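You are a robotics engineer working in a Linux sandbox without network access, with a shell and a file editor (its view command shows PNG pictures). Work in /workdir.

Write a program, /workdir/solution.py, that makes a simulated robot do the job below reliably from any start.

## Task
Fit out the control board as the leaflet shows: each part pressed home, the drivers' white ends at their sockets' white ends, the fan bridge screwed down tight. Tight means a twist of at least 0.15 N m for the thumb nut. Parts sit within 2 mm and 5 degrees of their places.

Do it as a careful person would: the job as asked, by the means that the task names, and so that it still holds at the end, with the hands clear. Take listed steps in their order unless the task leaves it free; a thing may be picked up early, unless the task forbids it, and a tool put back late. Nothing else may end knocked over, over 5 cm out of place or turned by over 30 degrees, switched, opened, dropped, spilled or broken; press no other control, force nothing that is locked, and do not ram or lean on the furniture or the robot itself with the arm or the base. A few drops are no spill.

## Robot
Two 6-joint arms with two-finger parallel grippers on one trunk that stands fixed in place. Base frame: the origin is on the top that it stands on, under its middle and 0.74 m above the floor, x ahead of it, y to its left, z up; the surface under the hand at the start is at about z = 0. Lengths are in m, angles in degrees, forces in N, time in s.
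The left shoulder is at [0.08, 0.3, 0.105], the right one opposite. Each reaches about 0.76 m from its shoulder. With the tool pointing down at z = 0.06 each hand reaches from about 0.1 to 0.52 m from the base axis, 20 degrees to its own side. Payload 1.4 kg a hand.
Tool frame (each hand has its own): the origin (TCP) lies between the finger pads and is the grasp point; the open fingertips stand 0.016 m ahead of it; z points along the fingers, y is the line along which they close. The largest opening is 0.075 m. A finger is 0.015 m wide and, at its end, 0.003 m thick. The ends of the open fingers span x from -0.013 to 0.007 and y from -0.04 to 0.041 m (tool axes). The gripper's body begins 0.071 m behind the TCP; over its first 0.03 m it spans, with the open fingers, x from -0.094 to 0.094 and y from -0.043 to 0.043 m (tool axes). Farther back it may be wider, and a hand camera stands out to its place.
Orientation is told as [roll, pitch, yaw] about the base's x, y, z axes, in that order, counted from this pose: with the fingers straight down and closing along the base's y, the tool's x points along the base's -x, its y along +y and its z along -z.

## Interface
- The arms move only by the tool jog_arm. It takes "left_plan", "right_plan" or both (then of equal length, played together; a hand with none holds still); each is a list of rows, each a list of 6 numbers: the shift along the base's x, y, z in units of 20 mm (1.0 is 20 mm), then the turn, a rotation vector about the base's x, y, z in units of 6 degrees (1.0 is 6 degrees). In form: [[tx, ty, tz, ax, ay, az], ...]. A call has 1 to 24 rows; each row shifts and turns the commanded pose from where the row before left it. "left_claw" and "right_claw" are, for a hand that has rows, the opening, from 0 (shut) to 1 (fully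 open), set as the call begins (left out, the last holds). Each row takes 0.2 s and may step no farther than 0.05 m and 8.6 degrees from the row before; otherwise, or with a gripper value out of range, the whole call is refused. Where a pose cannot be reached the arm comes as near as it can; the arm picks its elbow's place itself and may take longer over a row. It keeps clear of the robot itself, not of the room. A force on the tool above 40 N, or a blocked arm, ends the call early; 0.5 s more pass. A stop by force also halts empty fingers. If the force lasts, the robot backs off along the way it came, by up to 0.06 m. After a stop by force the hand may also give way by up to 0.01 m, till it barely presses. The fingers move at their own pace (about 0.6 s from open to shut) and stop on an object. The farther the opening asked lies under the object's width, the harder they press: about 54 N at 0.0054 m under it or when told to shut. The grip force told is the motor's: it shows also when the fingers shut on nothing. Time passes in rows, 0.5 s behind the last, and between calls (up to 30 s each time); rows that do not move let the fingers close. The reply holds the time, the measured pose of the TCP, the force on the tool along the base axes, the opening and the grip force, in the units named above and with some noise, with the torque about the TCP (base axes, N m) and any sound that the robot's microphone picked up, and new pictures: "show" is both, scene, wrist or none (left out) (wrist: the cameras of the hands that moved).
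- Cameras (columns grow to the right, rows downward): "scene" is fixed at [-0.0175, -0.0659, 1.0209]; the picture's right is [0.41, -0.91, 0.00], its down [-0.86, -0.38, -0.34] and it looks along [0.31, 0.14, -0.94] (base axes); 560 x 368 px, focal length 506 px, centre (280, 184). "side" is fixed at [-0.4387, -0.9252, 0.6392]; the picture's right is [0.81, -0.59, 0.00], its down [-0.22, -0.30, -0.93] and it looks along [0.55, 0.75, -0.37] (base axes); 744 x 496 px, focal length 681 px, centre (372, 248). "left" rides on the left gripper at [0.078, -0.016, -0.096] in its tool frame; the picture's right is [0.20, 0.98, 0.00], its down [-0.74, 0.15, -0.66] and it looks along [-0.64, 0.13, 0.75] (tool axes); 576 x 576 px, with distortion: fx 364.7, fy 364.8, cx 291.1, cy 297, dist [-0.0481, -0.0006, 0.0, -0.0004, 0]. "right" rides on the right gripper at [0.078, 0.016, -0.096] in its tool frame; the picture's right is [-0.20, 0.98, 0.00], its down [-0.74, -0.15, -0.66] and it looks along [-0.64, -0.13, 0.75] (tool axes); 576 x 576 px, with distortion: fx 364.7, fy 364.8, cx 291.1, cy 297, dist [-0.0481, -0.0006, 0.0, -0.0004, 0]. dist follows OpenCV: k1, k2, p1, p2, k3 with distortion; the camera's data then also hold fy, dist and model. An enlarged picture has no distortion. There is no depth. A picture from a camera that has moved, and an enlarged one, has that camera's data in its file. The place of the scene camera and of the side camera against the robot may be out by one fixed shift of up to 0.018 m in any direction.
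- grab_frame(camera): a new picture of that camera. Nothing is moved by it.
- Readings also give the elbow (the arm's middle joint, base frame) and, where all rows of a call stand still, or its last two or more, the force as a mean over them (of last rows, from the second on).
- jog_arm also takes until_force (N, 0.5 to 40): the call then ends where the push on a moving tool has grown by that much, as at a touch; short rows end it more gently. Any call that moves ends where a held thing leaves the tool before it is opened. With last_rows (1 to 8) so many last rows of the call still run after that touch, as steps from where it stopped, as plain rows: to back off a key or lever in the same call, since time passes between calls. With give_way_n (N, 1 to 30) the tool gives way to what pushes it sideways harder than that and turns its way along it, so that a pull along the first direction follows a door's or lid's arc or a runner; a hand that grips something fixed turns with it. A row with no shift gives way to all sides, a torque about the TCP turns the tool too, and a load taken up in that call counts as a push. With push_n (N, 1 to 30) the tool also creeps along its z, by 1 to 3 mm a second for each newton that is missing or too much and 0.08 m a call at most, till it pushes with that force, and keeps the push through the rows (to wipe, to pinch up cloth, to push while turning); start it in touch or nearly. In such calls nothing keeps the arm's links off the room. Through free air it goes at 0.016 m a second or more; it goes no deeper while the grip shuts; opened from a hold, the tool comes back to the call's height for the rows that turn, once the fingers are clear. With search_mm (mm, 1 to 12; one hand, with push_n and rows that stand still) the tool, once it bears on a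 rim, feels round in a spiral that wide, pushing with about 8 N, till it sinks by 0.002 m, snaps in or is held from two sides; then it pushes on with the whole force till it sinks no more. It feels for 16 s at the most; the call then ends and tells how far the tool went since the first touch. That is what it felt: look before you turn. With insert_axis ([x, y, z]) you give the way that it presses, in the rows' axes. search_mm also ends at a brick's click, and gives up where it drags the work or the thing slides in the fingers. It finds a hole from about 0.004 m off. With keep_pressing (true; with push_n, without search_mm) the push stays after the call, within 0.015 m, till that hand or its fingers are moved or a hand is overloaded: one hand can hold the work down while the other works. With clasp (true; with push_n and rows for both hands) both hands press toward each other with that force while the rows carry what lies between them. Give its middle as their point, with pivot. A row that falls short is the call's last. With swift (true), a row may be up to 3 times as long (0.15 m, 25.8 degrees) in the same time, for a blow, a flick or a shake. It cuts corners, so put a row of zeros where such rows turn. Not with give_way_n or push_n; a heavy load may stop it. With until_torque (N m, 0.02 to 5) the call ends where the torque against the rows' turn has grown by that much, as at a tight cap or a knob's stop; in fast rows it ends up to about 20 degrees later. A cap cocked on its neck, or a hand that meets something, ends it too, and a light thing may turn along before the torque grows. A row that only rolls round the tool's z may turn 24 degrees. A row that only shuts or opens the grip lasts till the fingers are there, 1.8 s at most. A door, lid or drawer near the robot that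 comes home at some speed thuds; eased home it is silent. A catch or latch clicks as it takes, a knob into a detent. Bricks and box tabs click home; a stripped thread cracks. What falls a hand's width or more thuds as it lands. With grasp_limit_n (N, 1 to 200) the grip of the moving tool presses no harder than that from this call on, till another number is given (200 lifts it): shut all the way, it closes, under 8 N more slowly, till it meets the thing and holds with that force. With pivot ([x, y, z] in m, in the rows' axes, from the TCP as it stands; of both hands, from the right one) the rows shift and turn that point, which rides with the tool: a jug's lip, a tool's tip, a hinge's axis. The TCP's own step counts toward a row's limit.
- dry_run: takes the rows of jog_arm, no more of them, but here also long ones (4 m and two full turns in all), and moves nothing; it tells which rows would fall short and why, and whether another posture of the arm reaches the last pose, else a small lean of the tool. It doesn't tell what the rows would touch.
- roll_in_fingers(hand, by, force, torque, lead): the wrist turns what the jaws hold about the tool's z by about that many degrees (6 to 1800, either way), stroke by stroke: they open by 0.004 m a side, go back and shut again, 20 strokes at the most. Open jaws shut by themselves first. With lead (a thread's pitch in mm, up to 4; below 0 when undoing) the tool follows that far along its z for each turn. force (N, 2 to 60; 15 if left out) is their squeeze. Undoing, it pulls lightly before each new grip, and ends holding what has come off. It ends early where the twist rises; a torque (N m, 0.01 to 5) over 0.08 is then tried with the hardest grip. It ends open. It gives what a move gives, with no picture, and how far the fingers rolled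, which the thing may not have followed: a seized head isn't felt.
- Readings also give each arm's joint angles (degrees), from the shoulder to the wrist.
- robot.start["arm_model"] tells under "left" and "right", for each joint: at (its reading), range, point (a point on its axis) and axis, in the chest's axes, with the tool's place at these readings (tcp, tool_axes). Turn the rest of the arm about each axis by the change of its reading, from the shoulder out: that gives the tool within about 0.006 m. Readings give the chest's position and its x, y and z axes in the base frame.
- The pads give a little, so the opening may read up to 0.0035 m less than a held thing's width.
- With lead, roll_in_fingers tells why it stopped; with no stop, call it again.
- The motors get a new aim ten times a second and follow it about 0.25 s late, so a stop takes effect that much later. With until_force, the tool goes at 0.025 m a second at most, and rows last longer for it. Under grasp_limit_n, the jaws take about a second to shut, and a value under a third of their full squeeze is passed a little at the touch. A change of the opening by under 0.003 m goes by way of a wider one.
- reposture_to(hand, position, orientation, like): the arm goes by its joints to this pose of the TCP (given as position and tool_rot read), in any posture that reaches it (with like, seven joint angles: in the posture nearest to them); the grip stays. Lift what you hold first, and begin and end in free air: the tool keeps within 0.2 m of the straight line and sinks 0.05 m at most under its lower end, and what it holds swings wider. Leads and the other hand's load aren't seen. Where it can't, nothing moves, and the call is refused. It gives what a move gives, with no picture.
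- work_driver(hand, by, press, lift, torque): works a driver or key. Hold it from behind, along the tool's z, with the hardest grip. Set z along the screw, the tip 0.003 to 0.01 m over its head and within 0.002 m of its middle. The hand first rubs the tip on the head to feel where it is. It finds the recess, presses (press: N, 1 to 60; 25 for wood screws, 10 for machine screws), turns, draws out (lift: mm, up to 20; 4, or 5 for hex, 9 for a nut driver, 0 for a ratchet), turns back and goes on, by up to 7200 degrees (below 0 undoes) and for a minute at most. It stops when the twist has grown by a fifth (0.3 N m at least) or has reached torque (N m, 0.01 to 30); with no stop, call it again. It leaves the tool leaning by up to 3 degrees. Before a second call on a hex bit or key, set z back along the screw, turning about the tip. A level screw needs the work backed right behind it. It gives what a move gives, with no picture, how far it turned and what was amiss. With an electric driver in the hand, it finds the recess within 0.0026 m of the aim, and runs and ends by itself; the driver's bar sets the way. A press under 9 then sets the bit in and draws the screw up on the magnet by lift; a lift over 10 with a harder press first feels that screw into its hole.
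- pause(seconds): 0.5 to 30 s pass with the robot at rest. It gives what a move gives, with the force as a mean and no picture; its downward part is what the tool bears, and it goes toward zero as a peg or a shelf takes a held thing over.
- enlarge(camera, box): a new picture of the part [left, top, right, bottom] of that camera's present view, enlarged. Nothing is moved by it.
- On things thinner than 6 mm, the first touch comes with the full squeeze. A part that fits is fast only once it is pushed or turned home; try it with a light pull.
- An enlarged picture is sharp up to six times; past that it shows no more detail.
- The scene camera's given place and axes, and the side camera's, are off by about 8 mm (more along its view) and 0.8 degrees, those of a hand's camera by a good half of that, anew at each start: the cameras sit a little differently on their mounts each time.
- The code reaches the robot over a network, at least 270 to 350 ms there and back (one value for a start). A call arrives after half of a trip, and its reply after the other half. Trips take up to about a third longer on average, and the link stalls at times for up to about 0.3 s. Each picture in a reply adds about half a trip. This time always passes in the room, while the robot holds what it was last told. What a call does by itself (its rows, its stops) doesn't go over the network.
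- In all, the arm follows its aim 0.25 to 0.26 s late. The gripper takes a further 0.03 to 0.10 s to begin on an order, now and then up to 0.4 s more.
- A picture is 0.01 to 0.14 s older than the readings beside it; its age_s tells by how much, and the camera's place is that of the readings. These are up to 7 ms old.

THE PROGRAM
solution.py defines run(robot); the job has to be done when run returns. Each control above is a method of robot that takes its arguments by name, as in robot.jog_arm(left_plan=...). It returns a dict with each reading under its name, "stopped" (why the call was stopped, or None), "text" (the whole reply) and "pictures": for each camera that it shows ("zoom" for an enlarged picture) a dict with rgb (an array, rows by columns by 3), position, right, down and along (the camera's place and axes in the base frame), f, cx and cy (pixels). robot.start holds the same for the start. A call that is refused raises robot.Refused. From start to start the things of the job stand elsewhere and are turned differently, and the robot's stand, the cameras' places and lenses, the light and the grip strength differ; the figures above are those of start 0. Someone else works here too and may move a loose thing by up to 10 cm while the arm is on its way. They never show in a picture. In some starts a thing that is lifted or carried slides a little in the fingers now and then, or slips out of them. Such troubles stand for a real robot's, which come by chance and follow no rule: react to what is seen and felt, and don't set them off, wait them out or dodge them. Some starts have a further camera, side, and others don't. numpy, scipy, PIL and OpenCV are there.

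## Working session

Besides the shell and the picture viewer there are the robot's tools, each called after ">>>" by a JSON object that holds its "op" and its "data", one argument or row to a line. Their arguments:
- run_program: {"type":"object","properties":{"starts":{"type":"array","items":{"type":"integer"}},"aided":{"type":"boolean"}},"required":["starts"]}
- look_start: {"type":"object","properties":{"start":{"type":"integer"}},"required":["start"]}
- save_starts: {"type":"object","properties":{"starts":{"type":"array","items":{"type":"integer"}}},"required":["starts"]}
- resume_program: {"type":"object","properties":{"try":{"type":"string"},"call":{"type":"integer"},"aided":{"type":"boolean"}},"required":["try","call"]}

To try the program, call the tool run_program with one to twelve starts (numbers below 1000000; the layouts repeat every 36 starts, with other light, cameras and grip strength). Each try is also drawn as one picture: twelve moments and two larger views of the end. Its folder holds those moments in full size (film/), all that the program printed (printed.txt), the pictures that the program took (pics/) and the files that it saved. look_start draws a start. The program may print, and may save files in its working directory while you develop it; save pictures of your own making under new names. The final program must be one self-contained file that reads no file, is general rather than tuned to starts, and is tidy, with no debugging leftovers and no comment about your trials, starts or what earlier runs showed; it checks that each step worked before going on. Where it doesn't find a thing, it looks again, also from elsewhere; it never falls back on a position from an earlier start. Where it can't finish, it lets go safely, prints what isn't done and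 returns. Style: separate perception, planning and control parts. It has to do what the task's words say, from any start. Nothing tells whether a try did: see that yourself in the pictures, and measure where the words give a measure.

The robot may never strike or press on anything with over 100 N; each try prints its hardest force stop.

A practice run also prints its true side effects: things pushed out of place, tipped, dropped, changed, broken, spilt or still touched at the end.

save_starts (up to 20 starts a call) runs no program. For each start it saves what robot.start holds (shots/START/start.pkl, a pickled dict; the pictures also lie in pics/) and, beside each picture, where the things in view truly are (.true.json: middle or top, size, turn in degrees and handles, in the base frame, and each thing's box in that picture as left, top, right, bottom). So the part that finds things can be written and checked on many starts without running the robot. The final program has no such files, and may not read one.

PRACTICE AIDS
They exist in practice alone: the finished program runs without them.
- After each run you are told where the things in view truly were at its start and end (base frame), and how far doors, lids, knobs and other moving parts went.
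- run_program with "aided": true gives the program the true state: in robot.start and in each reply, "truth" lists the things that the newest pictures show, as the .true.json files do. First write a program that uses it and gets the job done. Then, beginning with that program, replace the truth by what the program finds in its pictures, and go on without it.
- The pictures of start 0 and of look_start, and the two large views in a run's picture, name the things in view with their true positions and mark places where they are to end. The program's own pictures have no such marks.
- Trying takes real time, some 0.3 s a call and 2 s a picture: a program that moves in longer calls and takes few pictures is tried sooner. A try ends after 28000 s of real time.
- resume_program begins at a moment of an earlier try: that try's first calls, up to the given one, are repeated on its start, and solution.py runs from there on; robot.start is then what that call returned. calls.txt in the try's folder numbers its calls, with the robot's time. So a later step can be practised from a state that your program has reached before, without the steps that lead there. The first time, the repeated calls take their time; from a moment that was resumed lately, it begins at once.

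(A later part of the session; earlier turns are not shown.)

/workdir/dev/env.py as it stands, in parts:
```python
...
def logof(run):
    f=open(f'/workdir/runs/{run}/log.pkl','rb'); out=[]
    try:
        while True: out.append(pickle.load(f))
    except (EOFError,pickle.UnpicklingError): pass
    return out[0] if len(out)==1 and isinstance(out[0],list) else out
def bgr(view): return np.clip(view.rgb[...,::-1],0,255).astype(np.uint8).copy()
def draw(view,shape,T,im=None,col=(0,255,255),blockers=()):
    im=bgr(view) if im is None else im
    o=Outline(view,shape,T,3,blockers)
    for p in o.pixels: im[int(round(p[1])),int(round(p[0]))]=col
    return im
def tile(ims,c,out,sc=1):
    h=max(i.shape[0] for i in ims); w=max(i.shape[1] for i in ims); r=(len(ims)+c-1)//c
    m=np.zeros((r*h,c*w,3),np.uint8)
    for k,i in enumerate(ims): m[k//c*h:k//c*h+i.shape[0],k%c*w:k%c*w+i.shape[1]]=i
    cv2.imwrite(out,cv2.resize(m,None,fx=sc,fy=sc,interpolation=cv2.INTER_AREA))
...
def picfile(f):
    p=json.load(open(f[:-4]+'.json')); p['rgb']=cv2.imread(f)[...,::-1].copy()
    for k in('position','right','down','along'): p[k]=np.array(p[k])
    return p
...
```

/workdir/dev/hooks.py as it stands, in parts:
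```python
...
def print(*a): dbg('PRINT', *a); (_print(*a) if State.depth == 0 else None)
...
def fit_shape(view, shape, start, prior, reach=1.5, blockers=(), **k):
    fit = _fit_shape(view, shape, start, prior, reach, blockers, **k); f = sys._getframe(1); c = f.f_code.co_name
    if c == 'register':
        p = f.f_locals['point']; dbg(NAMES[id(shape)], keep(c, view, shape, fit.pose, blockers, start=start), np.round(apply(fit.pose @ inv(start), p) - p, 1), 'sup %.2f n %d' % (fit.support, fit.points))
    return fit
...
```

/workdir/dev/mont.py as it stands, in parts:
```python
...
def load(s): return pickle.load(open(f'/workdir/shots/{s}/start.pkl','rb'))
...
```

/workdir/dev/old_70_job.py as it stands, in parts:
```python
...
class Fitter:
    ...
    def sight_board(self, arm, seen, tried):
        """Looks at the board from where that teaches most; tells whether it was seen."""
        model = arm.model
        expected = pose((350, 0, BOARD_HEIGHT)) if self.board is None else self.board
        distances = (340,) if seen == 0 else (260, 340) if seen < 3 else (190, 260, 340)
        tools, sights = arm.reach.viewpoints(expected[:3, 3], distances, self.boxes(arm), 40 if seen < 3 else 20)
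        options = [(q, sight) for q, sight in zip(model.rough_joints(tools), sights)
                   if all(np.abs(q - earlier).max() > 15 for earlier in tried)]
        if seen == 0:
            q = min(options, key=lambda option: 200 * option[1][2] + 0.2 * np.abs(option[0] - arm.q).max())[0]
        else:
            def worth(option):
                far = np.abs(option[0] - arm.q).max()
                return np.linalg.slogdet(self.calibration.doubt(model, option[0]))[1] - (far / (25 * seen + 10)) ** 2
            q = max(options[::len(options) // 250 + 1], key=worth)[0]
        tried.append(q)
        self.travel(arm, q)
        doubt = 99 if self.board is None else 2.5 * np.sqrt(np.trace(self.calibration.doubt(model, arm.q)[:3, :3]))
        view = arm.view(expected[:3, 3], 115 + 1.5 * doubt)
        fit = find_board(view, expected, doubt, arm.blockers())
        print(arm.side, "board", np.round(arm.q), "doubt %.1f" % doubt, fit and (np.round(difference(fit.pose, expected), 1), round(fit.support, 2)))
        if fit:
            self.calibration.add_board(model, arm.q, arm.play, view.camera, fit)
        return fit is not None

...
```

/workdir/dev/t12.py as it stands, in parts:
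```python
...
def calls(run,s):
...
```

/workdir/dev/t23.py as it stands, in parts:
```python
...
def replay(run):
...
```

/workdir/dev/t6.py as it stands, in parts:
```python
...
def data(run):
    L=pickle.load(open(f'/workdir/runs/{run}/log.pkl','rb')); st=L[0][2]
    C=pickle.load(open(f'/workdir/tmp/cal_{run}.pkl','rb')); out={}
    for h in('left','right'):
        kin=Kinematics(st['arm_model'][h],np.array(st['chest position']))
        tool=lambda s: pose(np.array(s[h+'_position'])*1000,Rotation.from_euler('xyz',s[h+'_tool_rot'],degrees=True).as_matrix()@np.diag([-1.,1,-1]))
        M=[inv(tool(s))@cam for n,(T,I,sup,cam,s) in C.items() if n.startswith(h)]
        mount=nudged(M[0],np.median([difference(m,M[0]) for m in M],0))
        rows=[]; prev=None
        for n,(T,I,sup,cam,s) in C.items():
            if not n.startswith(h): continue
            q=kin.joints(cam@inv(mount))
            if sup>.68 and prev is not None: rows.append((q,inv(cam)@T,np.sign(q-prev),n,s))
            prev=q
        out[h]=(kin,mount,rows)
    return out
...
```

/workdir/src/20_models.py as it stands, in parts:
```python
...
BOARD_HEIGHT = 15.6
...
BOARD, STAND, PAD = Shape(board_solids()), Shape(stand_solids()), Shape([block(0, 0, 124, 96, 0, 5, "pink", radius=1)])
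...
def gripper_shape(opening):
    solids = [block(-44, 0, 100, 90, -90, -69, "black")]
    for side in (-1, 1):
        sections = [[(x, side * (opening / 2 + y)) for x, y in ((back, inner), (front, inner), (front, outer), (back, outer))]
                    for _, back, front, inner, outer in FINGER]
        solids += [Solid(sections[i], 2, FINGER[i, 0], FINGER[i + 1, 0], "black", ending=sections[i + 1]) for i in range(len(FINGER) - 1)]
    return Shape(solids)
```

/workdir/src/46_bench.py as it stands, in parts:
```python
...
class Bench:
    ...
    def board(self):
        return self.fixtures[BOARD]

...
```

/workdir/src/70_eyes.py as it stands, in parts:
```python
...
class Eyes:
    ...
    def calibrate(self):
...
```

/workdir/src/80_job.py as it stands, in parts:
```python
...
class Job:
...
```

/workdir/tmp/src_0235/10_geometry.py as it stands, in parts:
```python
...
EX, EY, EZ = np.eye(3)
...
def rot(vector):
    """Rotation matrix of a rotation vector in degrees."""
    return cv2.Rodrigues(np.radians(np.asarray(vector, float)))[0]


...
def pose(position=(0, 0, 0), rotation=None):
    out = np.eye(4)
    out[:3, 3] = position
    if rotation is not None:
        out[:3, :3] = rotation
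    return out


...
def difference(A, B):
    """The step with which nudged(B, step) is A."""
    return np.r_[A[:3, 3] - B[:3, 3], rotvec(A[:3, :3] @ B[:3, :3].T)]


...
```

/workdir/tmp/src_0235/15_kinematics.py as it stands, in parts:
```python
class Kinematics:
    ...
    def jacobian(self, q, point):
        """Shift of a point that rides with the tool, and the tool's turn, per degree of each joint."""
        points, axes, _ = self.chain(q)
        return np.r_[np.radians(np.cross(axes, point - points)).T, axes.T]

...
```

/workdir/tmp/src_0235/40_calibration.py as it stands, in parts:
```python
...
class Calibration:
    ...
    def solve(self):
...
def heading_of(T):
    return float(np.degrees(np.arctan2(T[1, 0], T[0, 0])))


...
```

```bash
cd /workdir; cat src/40_calibration.py; cat dev/offline.py
```

```text
# ======================================================================================
# Perception: where the board, the hands and their cameras truly are
# ======================================================================================

class ArmModel:
    """The true pose of a tool and its camera, given the joint readings.

    The errors are, in groups of six: the joints' zeros, their gains, their play, their sag,
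    the pose of the arm's foot, and the pose of the camera on the hand.
    """
    USUAL = np.r_[np.zeros(12), -0.15, np.full(5, -0.04), np.zeros(18)]
    SPREAD = np.r_[1.2, 2, 2, 4, 2.5, 3.5, np.full(6, 0.35), np.full(6, 0.03), np.full(6, 0.4),
                   6, 6, 5, 0.6, 0.6, 0.05, 4, 4, 8, 0.5, 0.5, 0.5]

    def __init__(self, kinematics, told_mount):
        self.kinematics, self.told_mount = kinematics, told_mount
        self.adopt(self.USUAL.copy())

    def adopt(self, errors):
        self.errors = errors
        foot = pose(self.kinematics.base)
        self.foot = nudged(foot, errors[24:30]) @ inv(foot)
        self.mount = self.told_mount @ pose(errors[30:33], rot(errors[33:]))

    def terms(self, q, play):
        """What each joint's zero, gain, play and sag are multiplied by."""
        weight = apply(self.kinematics.forward(q), (-35, 0, -85))
        levers = np.degrees(self.kinematics.jacobian(q, weight)[2]) / 200
        return np.array([np.ones(6), (q - (0, 20, 90, 40, 90, 0)) / 100, play, levers])

    def bent(self, q, terms):
        return q + np.sum(self.errors[:24].reshape(4, 6) * terms, axis=0)

    def tool(self, q, play=np.zeros(6)):
        return self.foot @ self.kinematics.forward(self.bent(q, self.terms(q, play)))

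    def rough_joints(self, tools):
        """Readings for a stack of true tool poses, to within a degree."""
        return self.kinematics.joints(inv(self.foot) @ tools) - self.errors[:6]

    def joints(self, tool, play=np.zeros(6)):
        q = self.rough_joints(tool)
        return q if np.isnan(q).any() else 2 * q + self.errors[:6] - self.bent(q, self.terms(q, play))

    def sensitivity(self, q, terms, point):
        """The camera's pose, and how a point that rides with it moves with each error."""
        bent = self.bent(q, terms)
        camera = self.foot @ self.kinematics.forward(bent) @ self.mount
        joints = self.kinematics.jacobian(bent, apply(inv(self.foot), point))
        columns = [joints * row for row in terms]
        return camera, np.hstack(columns + [rigid_jacobian(pose(self.kinematics.base), point), rigid_jacobian(camera, point)])


def rigid_jacobian(frame, point):
    """Shift of a point and turn, per mm along and per degree about the axes of a frame that carries it."""
    axes = frame[:3, :3]
    return np.block([[axes, np.radians(np.cross(axes.T, point - frame[:3, 3])).T], [np.zeros((3, 3)), axes]])


class Calibration:
    """Finds the board's place and both arms' errors together from their views of the board."""

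    def __init__(self, models):
        self.models, self.board, self.sightings, self.mounts = models, None, [], {}
        spreads = np.r_[100, 100, 30, np.concatenate([m.SPREAD for m in models])]
        self.prior = np.diag(spreads ** -2.0)
        self.information = self.prior

    def columns(self, model):
        first = 3 + len(model.SPREAD) * self.models.index(model)
        return np.r_[0:3, first:first + len(model.SPREAD)]

    def jacobian(self, model, q, terms):
        """The camera's pose, and how the board's pose as seen by it depends on the unknowns."""
        camera, by_errors = model.sensitivity(q, terms, self.board[:3, 3])
        J = np.zeros((6, len(self.prior)))
        J[:, self.columns(model)] = np.hstack([-np.eye(6)[:, [0, 1, 5]], by_errors])
        joints = by_errors[:, :6]
        return camera, J, joints @ joints.T * 0.04 ** 2 + np.linalg.inv(belief(0.2, 0.04))

    def doubt(self, model, q):
        """Covariance of the board's pose as it would be seen from these joints."""
        _, J, noise = self.jacobian(model, q, model.terms(q, np.zeros(6)))
        return J @ np.linalg.solve(self.information, J.T) + noise

    def add_mount(self, model, fit):
        """Takes in a fit of the gripper's own shape, made in the tool's frame."""
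        mount = inv(fit.pose) @ model.mount
        to_mount = rigid_jacobian(model.mount, np.zeros(3))
        covariance = np.linalg.inv(fit.information) + np.linalg.inv(belief(0.4, 0.4))
        self.mounts[model] = (mount, to_mount.T @ np.linalg.solve(covariance, to_mount))
        self.solve()

    def add_board(self, model, q, play, camera, fit):
        if self.board is None:
            self.board = pose((*fit.pose[:2, 3], BOARD_HEIGHT), rot(EZ * heading_of(fit.pose)))
        self.sightings.append((model, q, model.terms(q, play), inv(camera) @ fit.pose, np.linalg.inv(fit.information)))
        self.solve()

    def solve(self):
        for sweep in range(4):
            gradient = self.prior @ np.r_[np.zeros(3), np.concatenate([m.errors - m.USUAL for m in self.models])]
            self.information = self.prior.copy()
            for model, (mount, weight) in self.mounts.items():
                columns, own = self.columns(model)[-6:], inv(mount) @ model.mount
                self.information[np.ix_(columns, columns)] += weight
                gradient[columns] += weight @ np.r_[own[:3, 3], rotvec(own)]
            for model, q, terms, seen, covariance in self.sightings:
                camera, J, noise = self.jacobian(model, q, terms)
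                miss, weight = difference(camera @ seen, self.board), np.linalg.inv(covariance + noise)
                if sweep >= 2:
                    weight = weight / (1 + miss @ weight @ miss / 30)
                self.information += J.T @ weight @ J
                gradient += J.T @ weight @ miss
            step = -np.linalg.solve(self.information, gradient)
            if self.board is not None:
                self.board = nudged(self.board, np.r_[step[:2], 0, 0, 0, step[2]])
            for model in self.models:
                model.adopt(model.errors + step[self.columns(model)[3:]])


def heading_of(T):
    return float(np.degrees(np.arctan2(T[1, 0], T[0, 0])))


def fit_gripper(view, opening):
    """The gripper's pose in a view whose camera is given in the tool's frame."""
    shape, fits = gripper_shape(opening), []
    for depth in (-12, -4, 4, 12):
        start = pose(view.camera[:3, 2] * depth)
        fits.append(fit_shape(view, shape, start, belief(6, 0.5), reach=9, quick=True))
    best = max(fits, key=lambda fit: fit.evidence)
    return fit_shape(view, shape, best.pose, belief(10, 0.5), reach=2, expected=np.eye(4))


def patches_of(mask, brush):
    """Outlines of the patches in a mask, with their holes filled and what is thinner than the brush cut off."""
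    mask = cv2.morphologyEx(np.uint8(mask), cv2.MORPH_CLOSE, np.ones((5, 5)))
    cv2.drawContours(mask, cv2.findContours(mask, cv2.RETR_EXTERNAL, cv2.CHAIN_APPROX_SIMPLE)[0], -1, 1, cv2.FILLED)
    mask = cv2.morphologyEx(mask, cv2.MORPH_OPEN, cv2.getStructuringElement(cv2.MORPH_ELLIPSE, (int(brush) | 1,) * 2))
    return [contour[:, 0] for contour in cv2.findContours(mask, cv2.RETR_EXTERNAL, cv2.CHAIN_APPROX_SIMPLE)[0]]


def rectangle_round(points):
    """Pose and sides of the least rectangle round points that lie level; x runs along its long side."""
    middle, sides, turn = cv2.minAreaRect(np.float32(points[:, :2]))
    return pose((*middle, points[0, 2]), rot(EZ * (turn + 90 * (sides[1] > sides[0])))), np.array(sorted(sides)[::-1])


def board_by_colour(view, near):
    """Rough poses of the board, from the green patch of about its size that lies nearest to a point."""
    image = view.blurred(1.0)
    green = image[..., 1] - np.maximum(image[..., 0], image[..., 2]) > 0.08 * image[..., 1] + 4
    patches = [rectangle_round(view.on_level(outline, 8.0)) for outline in patches_of(green, 10 * view.f / view.depth(near))]
    patches = [where for where, sides in patches if 130 < sides[0] < 290 and 60 < sides[1] < 190]
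    patches.sort(key=lambda where: np.linalg.norm(where[:3, 3] - near))
    return [where @ pose((0, 0, BOARD_HEIGHT - 8), rot(EZ * turn)) for where in patches[:1] for turn in (0, 180)]


def find_board(view, guesses, doubt, blockers):
    """The board's pose in a view, or None; the first of the guesses is in doubt by so many mm."""
    loose, eye = belief(25, 6), view.camera[:3, 3]

    def searched():
        for guess, scale in itertools.product(guesses, (1, 0.96, 1.04, 0.92, 1.08)):
            rotations = [rot(EZ * turn) @ guess[:3, :3] for turn in range(-9, 10, 3)]
            yield from search_shape(view, BOARD, None, eye + (apply(guess, BOARD.centre) - eye) * scale, rotations, 48, blockers)

    for starts in (guesses[:int(doubt < 30)], searched()):
        fits = [fit_shape(view, BOARD, start, loose, reach=10, blockers=blockers, quick=True) for start in starts]
        if fits:
            best = fit_shape(view, BOARD, max(fits, key=lambda fit: fit.evidence).pose, loose, reach=3, blockers=blockers)
            if best.support > 0.6:
                return best
    return None
exec(open('/workdir/dev/env.py').read())
KINDS_ALL=[*SMALL_KINDS,BRIDGE]; SHAPES={k.name:k.shape for k in KINDS_ALL}|{'board':BOARD,'pad':PAD,'stand':STAND}
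_h=open('/workdir/dev/hooks.py').read()
exec(_h[_h.index('def restore('):_h.index('_advance =')]); exec(_h[_h.index('def show('):_h.index('def trace(')])
def shp(n): return SHAPES[n] if n in SHAPES else gripper_shape(n)
def job_of(run,which=-1,n=None):
    s=int(run.split('start')[1].split('_')[0]); import os
    f=f'/workdir/shots/{s}/start.pkl'
    st=pickle.load(open(f if os.path.exists(f) else f'/workdir/shots/{s%36}/start.pkl','rb'))
    job=Job(NS(start=st)); states=[k for t,k in logof(run) if t=='state']
    restore(job,states[which] if n is None else [k for k in states if k['n']<=n][-1]); return job
```

```bash
cd /workdir; ls dev | tr '\n' ' '; cat dev/env.py; grep -l "add_board\|Calibration" dev/*.py | tr '\n' ' '; ls runs/025_start41/pics | head -30; head -50 runs/025_start41/calls.txt | cut -c1-160
```

```text
__pycache__ ba.py bias.py bias2.py bias3.py bias4.py bias5.py build.sh calls.py cap.py cmds.py drift.py e1.py e10.py e11.py e2.py e3.py e4.py e5.py e6.py e7.py e8.py e9.py env.py fits.py hooks.py joints.py layouts.py mk.sh models0.py mont.py offline.py old_70_job.py p1.py p2.py p3.py p4.py p5.py p6.py p7.py plotj.py probe_lib.py sub.py t1.py t10.py t11.py t12.py t13.py t14.py t15.py t16.py t17.py t2.py t20.py t21.py t22.py t23.py t24.py t25.py t3.py t30.py t31.py t4.py t40.py t41.py t42.py t43.py t5.py t50.py t51.py t52.py t53.py t6.py t60.py t61.py t62.py t63.py t64.py t65.py t66.py t67.py t68.py t69.py t7.py t70.py t71.py t72.py t8.py t80.py t81.py t82.py t83.py t84.py t85.py t86.py t87.py t88.py t89.py t9.py t90.py tile.py truth.py util.py why.py import sys,pickle,time,glob
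sys.path.insert(0,'/workdir/dev')
for f in sorted(glob.glob('/workdir/src/*.py')): exec(compile(open(f).read(),f,'exec'))
from util import pics
from types import SimpleNamespace as NS
np.set_printoptions(precision=2,suppress=True,linewidth=170)
def unpack(p):
    return View(dict(rgb=cv2.imdecode(p['png'],1),f=p['f'],cx=p['cx'],cy=p['cy']),p['camera'])
def logof(run):
    f=open(f'/workdir/runs/{run}/log.pkl','rb'); out=[]
    try:
        while True: out.append(pickle.load(f))
    except (EOFError,pickle.UnpicklingError): pass
    return out[0] if len(out)==1 and isinstance(out[0],list) else out
def bgr(view): return np.clip(view.rgb[...,::-1],0,255).astype(np.uint8).copy()
def draw(view,shape,T,im=None,col=(0,255,255),blockers=()):
    im=bgr(view) if im is None else im
    o=Outline(view,shape,T,3,blockers)
    for p in o.pixels: im[int(round(p[1])),int(round(p[0]))]=col
    return im
def tile(ims,c,out,sc=1):
    h=max(i.shape[0] for i in ims); w=max(i.shape[1] for i in ims); r=(len(ims)+c-1)//c
    m=np.zeros((r*h,c*w,3),np.uint8)
    for k,i in enumerate(ims): m[k//c*h:k//c*h+i.shape[0],k%c*w:k%c*w+i.shape[1]]=i
    cv2.imwrite(out,cv2.resize(m,None,fx=sc,fy=sc,interpolation=cv2.INTER_AREA))
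import json
def picfile(f):
    p=json.load(open(f[:-4]+'.json')); p['rgb']=cv2.imread(f)[...,::-1].copy()
    for k in('position','right','down','along'): p[k]=np.array(p[k])
    return p
def scatter(series,xr,yr,size=(300,230),xstep=1,ystep=0.5,title=''):
    im=np.full((size[1],size[0],3),255,np.uint8)
    X=lambda x:int((x-xr[0])/(xr[1]-xr[0])*(size[0]-1)); Y=lambda y:int((yr[1]-y)/(yr[1]-yr[0])*(size[1]-1))
    for x in np.arange(np.ceil(xr[0]/xstep)*xstep,xr[1],xstep): cv2.line(im,(X(x),0),(X(x),size[1]),(210,210,210) if abs(x)>1e-9 else (90,90,90))
    for y in np.arange(np.ceil(yr[0]/ystep)*ystep,yr[1],ystep): cv2.line(im,(0,Y(y)),(size[0],Y(y)),(210,210,210) if abs(y)>1e-9 else (90,90,90))
    for pts,col in series:
        for x,y in pts:
            if np.isfinite(x+y): cv2.circle(im,(X(x),Y(y)),2,col,-1)
    cv2.putText(im,title,(3,12),0,0.45,(0,0,0)); cv2.rectangle(im,(0,0),(size[0]-1,size[1]-1),(0,0,0))
    return im
dev/old_70_job.py dev/t24.py 000_left.json
000_left.png
000_right.json
000_right.png
000_scene.json
000_scene.png
000_side.json
000_side.png
001_zoom.json
001_zoom.png
002_zoom.json
002_zoom.png
008_zoom.json
008_zoom.png
012_zoom.json
012_zoom.png
015_zoom.json
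015_zoom.png
019_zoom.json
019_zoom.png
022_zoom.json
022_zoom.png
025_zoom.json
025_zoom.png
028_zoom.json
028_zoom.png
032_zoom.json
032_zoom.png
035_zoom.json
035_zoom.png
1 0.3 s enlarge
2 1.1 s enlarge
3 2.5 s reposture_to
4 5.2 s jog_arm
5 6.3 s reposture_to
6 9.8 s jog_arm
7 10.2 s enlarge
8 16.2 s jog_arm
9 16.6 s enlarge
10 24.5 s jog_arm
11 24.8 s enlarge
12 31.6 s jog_arm
13 34.3 s jog_arm
14 34.7 s enlarge
15 43.4 s jog_arm
16 43.7 s enlarge
17 50.3 s jog_arm
18 50.7 s enlarge
19 56.7 s jog_arm
20 57.1 s enlarge
21 63.7 s jog_arm
22 65.3 s jog_arm
23 65.7 s enlarge
24 70.0 s jog_arm
25 70.4 s enlarge
26 75.0 s jog_arm
27 78.8 s jog_arm
28 79.2 s enlarge
29 84.7 s jog_arm
30 85.2 s enlarge
31 91.1 s jog_arm
32 91.5 s enlarge
33 95.6 s jog_arm
34 96.0 s enlarge
35 100.2 s jog_arm
36 100.6 s enlarge
37 107.1 s jog_arm
38 109.8 s jog_arm
39 110.1 s enlarge
40 114.7 s jog_arm
41 115.1 s enlarge
42 121.3 s jog_arm
43 122.6 s jog_arm
44 123.0 s enlarge
45 127.3 s jog_arm
46 127.7 s enlarge
47 130.7 s jog_arm
48 131.1 s enlarge
49 132.4 s enlarge
50 134.3 s enlarge
```

```bash
cd /workdir; cat > dev/replay.py <<'E'
exec(open('/workdir/dev/offline.py').read())
class Replay:
    class Refused(Exception): pass
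    def __init__(s, run):
        s.calls=[k for t,k in logof(run) if t=='call']; s.zooms=sorted(glob.glob(f'/workdir/runs/{run}/pics/*_zoom.png'),key=lambda f:int(f.split('/')[-1].split('_')[0]))
        n=int(run.split('start')[1]); s.start=pickle.load(open(f'/workdir/shots/{n}/start.pkl','rb')); s.i=0; s.z=0
    def __getattr__(s,name):
        def call(**k):
            c=s.calls[s.i]; s.i+=1
            assert c['name']==name,(c['name'],name,s.i)
            r=dict(c['reply']); r['text']=''
            if name=='enlarge': r['pictures']={'zoom':picfile(s.zooms[s.z])}; s.z+=1
            return r
        return call
E
cat > dev/t91.py <<'E'
exec(open('/workdir/dev/replay.py').read())
run=sys.argv[1]
robot=Replay(run); job=Job(robot); cal=job.eyes.calibration
_fb=find_board; ims=[]
def find_board(view,guesses,doubt,blockers):
    fit=_fb(view,guesses,doubt,blockers)
    print('call',robot.i,'doubt %.1f'%doubt,None if fit is None else (np.round(fit.pose[:3,3],1),'sup %.2f n %d'%(fit.support,fit.points), np.round(difference(fit.pose,guesses[0]),1)))
    ims.append(draw(view,BOARD,fit.pose) if fit else bgr(view)); return fit
_fg=fit_gripper
def fit_gripper(view,o):
    fit=_fg(view,o); print('gripper',np.round(difference(fit.pose,np.eye(4)),2),'sup %.2f n %d'%(fit.support,fit.points)); ims.append(draw(view,gripper_shape(o),fit.pose)); return fit
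job.eyes.calibrate()
for m in cal.models: print(((m.errors-m.USUAL)/m.SPREAD).reshape(6,6))
for model,q,terms,seen,cov in cal.sightings:
    camera,J,noise=cal.jacobian(model,q,terms); miss=difference(camera@seen,cal.board)
    print(cal.models.index(model),np.round(q),miss,'%.0f'%(miss@np.linalg.solve(cov+noise,miss)))
print(cal.board[:3,3],heading_of(cal.board))
tile([cv2.resize(i,(380,380)) for i in ims],5,'/workdir/tmp/cal.png')
pickle.dump(dict(s=[(cal.models.index(m),q,t,s,c) for m,q,t,s,c in cal.sightings],m=[cal.mounts.get(m) for m in cal.models]),open(f'/workdir/tmp/cal_{run}.pkl','wb'))
E
ls shots | tr '\n' ' '
```

```text
0 1 10 11 12 13 14 15 16 17 18 19 2 20 21 22 23 24 25 26 27 28 29 3 30 31 32 33 34 35 4 5 6 7 8 9 
```

>>> {"op": "save_starts", "data": {
  "starts": [41,65,140,67]
}}

```text
shots/41: start.pkl, pics/000_scene.true.json, pics/000_right.true.json, pics/000_left.true.json, pics/000_side.true.json
shots/65: start.pkl, pics/000_scene.true.json, pics/000_right.true.json, pics/000_left.true.json, pics/000_side.true.json
shots/140: start.pkl, pics/000_scene.true.json, pics/000_right.true.json, pics/000_left.true.json, pics/000_side.true.json
shots/67: start.pkl, pics/000_scene.true.json, pics/000_right.true.json, pics/000_left.true.json, pics/000_side.true.json
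```

```bash
cd /workdir; timeout 500 python dev/t91.py 025_start41 2>&1 | tail -70
```

```text
gripper [ 10.29  -1.32 -10.26  -0.07  -0.14   0.4 ] sup 0.39 n 590
gripper [ 3.54  1.58 -1.84  0.15  0.01  0.08] sup 0.67 n 589
call 7 doubt 99.0 (array([354.2, -21.5,   2.3]), 'sup 0.83 n 685', array([  -0.1,   -1. ,  -13.3,    1. ,   -2.3, -180. ]))
call 9 doubt 28.0 (array([360.8,   0.3,  30.4]), 'sup 0.80 n 1263', array([20.7,  6.2, 14.8,  1.2,  1.1,  0. ]))
call 11 doubt 10.4 (array([373.9, -28.2,  23.6]), 'sup 0.86 n 2443', array([ 5.2, -4.4,  8. , -0. , -1.2, -0.3]))
call 14 doubt 8.5 (array([350.9, -31.1,   6.6]), 'sup 0.85 n 2470', array([-16.2,  -5. ,  -9. ,   1.2,   0.4,   0. ]))
call 16 doubt 5.4 (array([342.7, -31.4,  17. ]), 'sup 0.79 n 2086', array([-16.3, -10.3,   1.4,   0.6,  -0.7,  -0.4]))
call 18 doubt 4.8 (array([348.2, -28.7,  17.1]), 'sup 0.84 n 2275', array([-9.2, -5.9,  1.5,  0.4, -1.1, -0.2]))
call 20 doubt 4.8 (array([353.8, -29.6,  16.1]), 'sup 0.87 n 2408', array([-2.3, -2. ,  0.5,  0.3, -0.2,  0.1]))
call 23 doubt 3.5 (array([357.8, -22.8,  11.3]), 'sup 0.82 n 2479', array([ 3.1,  5.3, -4.3, -1.2,  1.3, -0.4]))
call 25 doubt 3.1 (array([348.7, -19.9,  11.2]), 'sup 0.78 n 2106', array([-6.8,  5.4, -4.4, -1.2,  0.2,  0. ]))
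call 28 doubt 112.9 (array([351.5, -13.7,  17.9]), 'sup 0.80 n 708', array([-2.1, 10.3,  2.3,  0.9,  0.8, -4.1]))
call 30 doubt 18.5 (array([350.9, -21.3,  20.3]), 'sup 0.88 n 1520', array([ 2.1,  2.6,  4.7,  0.6, -0.1, -0.3]))
call 32 doubt 10.9 (array([348.5, -22.1,  19.4]), 'sup 0.86 n 2441', array([-0.5,  0.5,  3.8, -0.4,  0.1, -0. ]))
call 34 doubt 5.5 (array([348.6, -19.7,  16.4]), 'sup 0.90 n 2275', array([ 0.4,  2. ,  0.8,  0.2,  0.2, -0.2]))
call 36 doubt 4.9 (array([348.5, -19.5,  16. ]), 'sup 0.87 n 2856', array([-0.3,  1.8,  0.4,  0.1, -0.1, -0.2]))
call 39 doubt 3.4 (array([348.2, -22.1,  15.7]), 'sup 0.88 n 2362', array([ 0.1, -0.1,  0.1,  0. ,  0. ,  0.1]))
call 41 doubt 2.5 (array([348.8, -23.6,  15.4]), 'sup 0.80 n 2678', array([ 0.8, -1.5, -0.2, -0.1,  0. , -0.1]))
call 44 doubt 2.8 (array([348.5, -22.5,  16.6]), 'sup 0.87 n 2674', array([ 0.5, -0.2,  1. , -0. , -0.1, -0. ]))
call 46 doubt 2.9 (array([348.6, -23.4,  16.1]), 'sup 0.89 n 2890', array([ 0.7, -1.1,  0.5, -0.1,  0.1, -0.2]))
[[ 0.45  0.58 -0.92 -0.17  0.32  0.94]
 [ 2.2   0.8   2.07  0.02 -2.58  0.32]
 [ 1.22  0.19  0.44 -2.61  0.66  0.15]
 [ 0.   -0.65 -2.3  -2.81 -0.47 -0.23]
 [-0.44  0.7   2.76 -0.02 -1.5  -0.02]
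 [ 0.11 -0.34  1.17  0.82  1.09 -0.07]]
[[-0.48  0.11  0.08  0.26 -0.28 -1.21]
 [-0.    0.5  -0.09 -0.53 -0.9   0.07]
 [ 0.29  0.2  -0.38 -0.72  0.24 -0.56]
 [ 0.   -0.46  0.17 -1.82 -0.42 -0.05]
 [ 0.44 -0.7  -0.59 -0.18 -1.52 -0.02]
 [-0.2   0.16  0.42 -0.65  0.24 -0.46]]
0 [29.  8. 75. 82. 70. 89.] [ 2.26  0.27  0.41 -0.72  0.23  0.08] 22
0 [ 68.  28.  72.  78. 119.  87.] [ 3.49  1.7   0.75 -0.91  0.6  -0.02] 178
0 [ 21. -13. 140.  17.  56. 100.] [ 0.8  -0.6   0.24 -0.1   0.86 -0.22] 69
0 [ 87.  17.  90.  80. 136. -42.] [-0.23 -0.    0.26 -0.27 -0.01 -0.25] 10
0 [ 33.  42.  61.  80.  55. -66.] [-8.19 -5.55  1.27  0.2  -0.75 -0.25] 870
0 [ 27.   7.  86.  76.  68. -96.] [-2.1  -2.29  1.2   0.24 -0.62  0.12] 163
0 [  59.  -23.  121.   51.  103. -102.] [-2.06 -0.35 -0.99  0.3  -0.16 -0.11] 35
0 [48. 38. 61. 79. 99. 65.] [ 2.19  1.88 -1.76 -0.59  0.42 -0.13] 145
0 [ 29.  39.  70.  80.  66. 107.] [-3.53  3.25 -2.25 -0.77 -0.01  0.19] 262
1 [24.  7. 80. 81. 69. 84.] [ 0.49  0.16 -0.02  0.22 -0.19  0.03] 1
1 [ 61. -26. 119.  54. 104.  86.] [-0.31  0.01 -0.37  0.03 -0.03  0.03] 2
1 [ 73.  30.  73.  81. 125. -16.] [-0.4   0.13  0.07 -0.07  0.06  0.06] 2
1 [ 22.   2.  88.  78.  68. -94.] [ 0.04  0.5  -0.01  0.06  0.02  0.04] 2
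1 [ 80.  -8. 132.  33. 134. -73.] [-0.44  0.52 -0.22  0.06  0.01  0.09] 4
1 [  8.   7. 116.  47.  43.  65.] [-0.02 -0.01  0.02 -0.07 -0.02  0.02] 1
1 [ 57.  30.  74.  78. 120. 101.] [ 0.4  -0.74 -0.06 -0.01  0.02 -0.09] 5
1 [ 91.  12.  96.  82. 137. -30.] [ 0.18 -0.17  0.31 -0.03 -0.02 -0.  ] 1
1 [  70.  -46.  140.   43.  118. -106.] [ 0.42 -0.52  0.26 -0.05  0.02 -0.14] 4
[347.74 -22.52  15.6 ] -90.54288033661985
```

```bash
cd /workdir; cat > dev/t92.py <<'E'
exec(open('/workdir/dev/replay.py').read())
run=sys.argv[1]; d=pickle.load(open(f'/workdir/tmp/cal_{run}.pkl','rb'))
job=Job(Replay(run)); cal=job.eyes.calibration
cal.mounts={cal.models[1]:d['m'][1]}
cal.board=pose((348,-20,BOARD_HEIGHT),rot(EZ*-90))
cal.sightings=[(cal.models[i],*r) for i,*r in d['s']]
for _ in range(3): cal.solve()
for m in cal.models: print(((m.errors-m.USUAL)/m.SPREAD).reshape(6,6)); print(m.errors[30:])
for model,q,terms,seen,cov in cal.sightings:
    camera,J,noise=cal.jacobian(model,q,terms); miss=difference(camera@seen,cal.board)
    print(cal.models.index(model),np.round(q),miss,'%.0f'%(miss@np.linalg.solve(cov+noise,miss)))
print(cal.board[:3,3],heading_of(cal.board))
E
python dev/t92.py 025_start41
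```

```text
[[ 0.21  0.    0.12 -0.02  0.36  0.95]
 [ 0.37  0.62 -0.83 -0.4  -0.35 -0.  ]
 [ 2.14 -0.08  0.28 -0.48 -0.4   0.6 ]
 [ 0.   -0.39 -0.09 -1.51 -0.34  0.12]
 [-0.2  -0.05 -0.66  0.25 -1.38 -0.01]
 [ 0.98  1.35 -0.62 -0.15  0.38 -0.18]]
[ 3.94  5.39 -4.98 -0.08  0.19 -0.09]
[[-0.21  0.11  0.08  0.26 -0.28 -1.21]
 [-0.    0.5  -0.08 -0.53 -0.9   0.07]
 [ 0.29  0.2  -0.38 -0.73  0.24 -0.56]
 [ 0.   -0.45  0.17 -1.82 -0.42 -0.05]
 [ 0.2   0.05 -0.59 -0.18 -1.52 -0.01]
 [-0.2   0.16  0.42 -0.65  0.24 -0.46]]
[-0.78  0.64  3.33 -0.33  0.12 -0.23]
0 [29.  8. 75. 82. 70. 89.] [ 0.33  0.42 -0.47 -0.24 -0.12  0.15] 3
0 [ 68.  28.  72.  78. 119.  87.] [ 0.03 -0.14  0.16 -0.23 -0.06  0.05] 5
0 [ 21. -13. 140.  17.  56. 100.] [ 0.09  0.05 -0.1   0.05 -0.11 -0.03] 2
0 [ 87.  17.  90.  80. 136. -42.] [-0.04  0.46  0.22  0.1   0.07 -0.03] 3
0 [ 33.  42.  61.  80.  55. -66.] [-0.36 -0.27 -0.28 -0.03  0.03 -0.04] 2
0 [ 27.   7.  86.  76.  68. -96.] [ 0.32 -0.12  0.22 -0.01 -0.04  0.01] 1
0 [  59.  -23.  121.   51.  103. -102.] [-0.07  0.15 -0.13  0.06  0.02  0.07] 1
0 [48. 38. 61. 79. 99. 65.] [-0.17 -0.29 -0.21  0.01  0.02 -0.09] 2
0 [ 29.  39.  70.  80.  66. 107.] [ 0.07 -0.07  0.45 -0.04  0.19  0.04] 3
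1 [24.  7. 80. 81. 69. 84.] [ 0.49  0.16 -0.03  0.22 -0.19  0.03] 1
1 [ 61. -26. 119.  54. 104.  86.] [-0.32  0.01 -0.38  0.03 -0.03  0.03] 2
1 [ 73.  30.  73.  81. 125. -16.] [-0.4   0.12  0.06 -0.07  0.06  0.06] 2
1 [ 22.   2.  88.  78.  68. -94.] [ 0.04  0.5  -0.01  0.05  0.02  0.04] 2
1 [ 80.  -8. 132.  33. 134. -73.] [-0.44  0.51 -0.23  0.06  0.01  0.09] 4
1 [  8.   7. 116.  47.  43.  65.] [-0.01 -0.01  0.01 -0.07 -0.02  0.02] 1
1 [ 57.  30.  74.  78. 120. 101.] [ 0.4  -0.74 -0.07 -0.01  0.02 -0.09] 5
1 [ 91.  12.  96.  82. 137. -30.] [ 0.18 -0.17  0.3  -0.03 -0.02 -0.  ] 1
1 [  70.  -46.  140.   43.  118. -106.] [ 0.42 -0.51  0.25 -0.05  0.02 -0.13] 4
[344.68 -16.36  15.6 ] -90.21453130643533
```

View /workdir/tmp/cal.png

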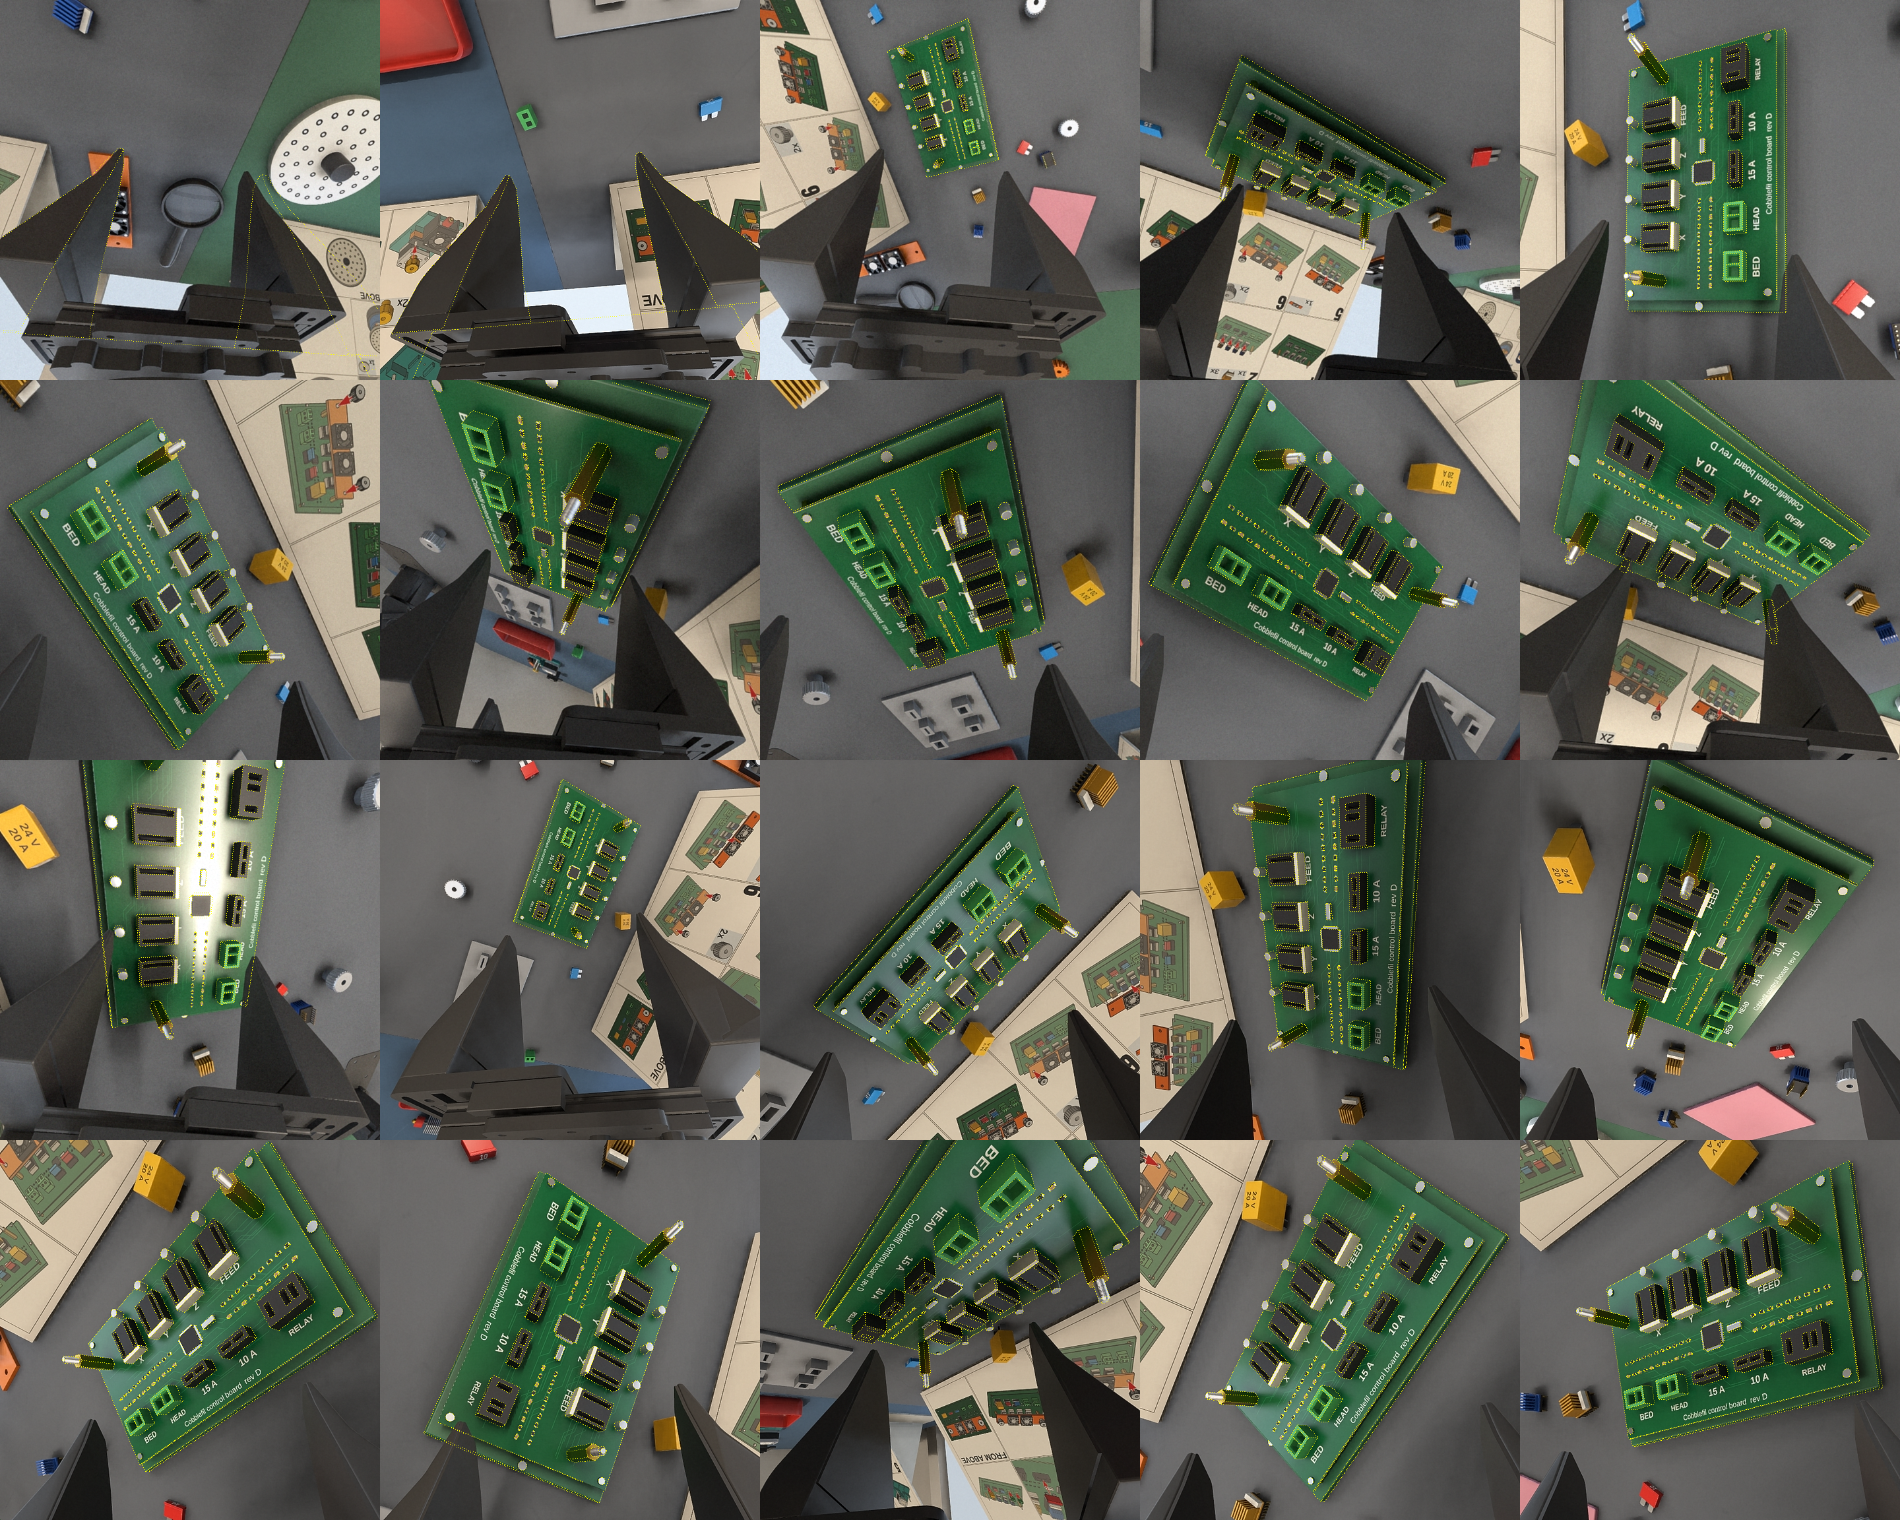

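>>> {"op": "save_starts", "data": {
  "starts": [77,83,93,104,39,54,68]
}}

```text
shots/77: start.pkl, pics/000_scene.true.json, pics/000_right.true.json, pics/000_left.true.json, pics/000_side.true.json
shots/83: start.pkl, pics/000_scene.true.json, pics/000_right.true.json, pics/000_left.true.json, pics/000_side.true.json
shots/93: start.pkl, pics/000_scene.true.json, pics/000_right.true.json, pics/000_left.true.json, pics/000_side.true.json
shots/104: start.pkl, pics/000_scene.true.json, pics/000_right.true.json, pics/000_left.true.json, pics/000_side.true.json
shots/39: start.pkl, pics/000_scene.true.json, pics/000_right.true.json, pics/000_left.true.json, pics/000_side.true.json
shots/54: start.pkl, pics/000_scene.true.json, pics/000_right.true.json, pics/000_left.true.json, pics/000_side.true.json
shots/68: start.pkl, pics/000_scene.true.json, pics/000_right.true.json, pics/000_left.true.json, pics/000_side.true.json
```

```bash
cd /workdir; cat src/30_fit.py | sed -n 95,215p; ls runs | tr '\n' ' ' | cut -c900-
```

```text
        self.edge, self.share, self.points = edge[keep], share[keep], points[keep]
        self.pixels, self.normals, self.materials = pixels[keep], normals[keep], materials[:, keep]

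    def __len__(self):
        return len(self.edge)

    def responses(self, view, span, step):
        """How much the picture looks like each edge at offsets across it, and its plain slope."""
        offsets = np.arange(-span - 3, span + 4) * step
        spots = self.pixels[:, None] + self.normals[:, None] * offsets[:, None]
        along = (self.normals[:, ::-1] * [1, -1])[:, None] * 1.5 * step
        image = view.blurred(0.7 * step)
        colour = (sample(image, spots - along) + sample(image, spots) + sample(image, spots + along)) / 3
        slope = (colour[:, 4:-2] - colour[:, 2:-4])
        mean = (colour[:, :-6] + colour[:, 6:] + colour[:, 3:-3]) / 3
        level = np.linalg.norm(mean, axis=2) + 60
        hue = unit(mean + 4)
        shade = np.sum(slope * hue, axis=2)
        tint = slope - shade[..., None] * hue
        before, after = self.materials
        order = np.sign(SHADE_RANK[after] - SHADE_RANK[before]) * (np.abs(SHADE_RANK[after] - SHADE_RANK[before]) > 1)
        change = HUES[after] - HUES[before]
        change = unit(change) * (np.linalg.norm(change, axis=1, keepdims=True) > 0.12)
        shade = np.where(order[:, None] == 0, np.abs(shade), np.maximum(shade * order[:, None], -0.25 * shade * order[:, None]))
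        tinted = np.einsum("pok,pk->po", tint, change)
        tinted = np.where(change.any(1)[:, None], tinted, 0.5 * np.linalg.norm(tint, axis=2))
        return np.maximum(shade + 2.0 * tinted, 0) / level, np.linalg.norm(slope, axis=2)

    def candidates(self, view, span, step, count=3):
        """Offsets in pixels of the likeliest edges near each point, and their strengths (0 to 1)."""
        response, slope = self.responses(view, span + 1, step)
        peaks = (slope[:, 1:-1] >= slope[:, :-2]) & (slope[:, 1:-1] > slope[:, 2:])
        strength = response[:, 1:-1] * peaks
        best = np.argsort(-strength, axis=1)[:, :count]
        left, middle, right = (np.take_along_axis(slope, best + k, 1) for k in range(3))
        offsets = best - span + np.clip(0.5 * (right - left) / np.maximum(2 * middle - left - right, 1e-6), -0.5, 0.5)
        strength = np.take_along_axis(strength, best, 1) ** 2
        return offsets * step, strength / (strength + 0.07 ** 2)

    def jacobian(self, view, where):
        """Pixels across each edge per mm of shift and per degree of turn of the shape."""
        lever = self.points @ where[:3, :3].T
        local = apply(inv(view.camera), lever + where[:3, 3])
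        sideways = np.sum(self.normals * local[:, :2], axis=1) / local[:, 2]
        gradient = (np.c_[self.normals, -sideways] * view.f / local[:, 2:]) @ view.camera[:3, :3].T
        return np.c_[gradient, np.radians(np.cross(lever, gradient))]


@dataclass
class Fit:
    """A fitted pose, its information matrix, and how well the picture bears it out."""
    pose: np.ndarray
    information: np.ndarray
    support: float = 0.0
    evidence: float = 0.0
    points: int = 0

    def spread(self):
        return np.sqrt(np.diag(np.linalg.inv(self.information)))


def belief(shift, turn):
    """Information matrix of a pose that is known to within so many mm and degrees."""
    return np.diag(np.r_[np.broadcast_to(shift, 3), np.broadcast_to(turn, 3)] ** -2.0)


def fit_shape(view, shape, start, prior, reach=1.5, blockers=(), expected=None, quick=False):
    """Moves a shape from its start pose till its edges lie on the picture's, up to `reach` mm away."""
    expected = start if expected is None else expected
    scale = view.f / max(view.depth(apply(start, shape.centre)), 60.0)
    ranges = [max(reach * scale, 3.0)]
    while ranges[-1] > 4.0:
        ranges.append(ranges[-1] / (2.5 if quick else 2.0))
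    where, information = start, prior
    for search in ranges + ([] if quick else [2.5]):
        step = max(1, int(round(search / 7)))
        outline = Outline(view, shape, where, 7.0 if quick or step > 1 else 4.0, blockers, coarse=search > 1.2 * scale)
        if len(outline) < 12:
            return Fit(where, prior)
        offsets, strengths = outline.candidates(view, int(np.ceil(search / step)), step)
        J = outline.jacobian(view, where)
        bias, move = difference(expected, where), np.zeros(6)
        for width in np.maximum(search * np.array([0.6, 0.45, 0.35, 0.25, 0.2]), 0.6):
            misses = offsets - (J @ move)[:, None]
            weights = strengths * np.exp(-0.5 * (misses / width) ** 2)
            total = weights.sum(1)
            target = (weights * offsets).sum(1) / (total + 1e-9)
            weight = total / (total + 0.25) / (4 * width) ** 2
            information = J.T @ (J * weight[:, None]) + prior
            move = np.linalg.solve(information, J.T @ (weight * target) + prior @ bias)
        where = nudged(where, move)
    misses = offsets - (J @ move)[:, None]
    found = np.minimum((strengths * np.exp(-0.5 * (misses / 1.2) ** 2)).max(1) / shape.crispness, 1.1)
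    contrast = outline.materials[0] != outline.materials[1]
    length = (7.0 if quick else 4.0) / scale
    evidence = length * np.sum(found - np.where(contrast, 0.45, 0.2))
    return Fit(where, information, float(found[contrast].mean()) if contrast.any() else 0.0, evidence, len(outline))


def likeness(rgb, material):
    """How much each colour looks like the material, whatever its shading (0 to 1)."""
    colour = np.float32(MATERIALS[material][0])
    tint, wanted = rgb - rgb.mean(-1, keepdims=True), colour - colour.mean()
    strength = np.linalg.norm(tint, axis=-1)
    off_hue = np.degrees(np.arccos(np.clip(tint @ unit(wanted) / (strength + 1e-3), -1, 1)))
    saturation = strength / (np.linalg.norm(rgb, axis=-1) + 25) / (np.linalg.norm(wanted) / np.linalg.norm(colour))
    return np.clip((24 - off_hue) / 10, 0, 1) * np.clip((saturation - 0.35) / 0.2, 0, 1)


def covered(view, shape, where, spacing):
    """Pixels on a grid that the shape covers, their materials and their depths."""
    corners = view.pixels(apply(where, shape.corners))
    lo, hi = np.maximum(corners.min(0), 0), np.minimum(corners.max(0), view.size - 1)
    grid = np.stack(np.meshgrid(*(np.arange(np.ceil(a / spacing), b / spacing) for a, b in zip(lo, hi))), -1)
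    grid = grid.reshape(-1, 2) * spacing
    face, depth = shape.cast(inv(view.camera) @ where, view.slopes(grid))
    return grid[face >= 0], shape.face_materials[face[face >= 0]], depth[face >= 0]


def colour_evidence(view, kind, where, blockers=()):
    """Area in mm2 of the picture whose colour speaks for the part being there, less that against."""
```

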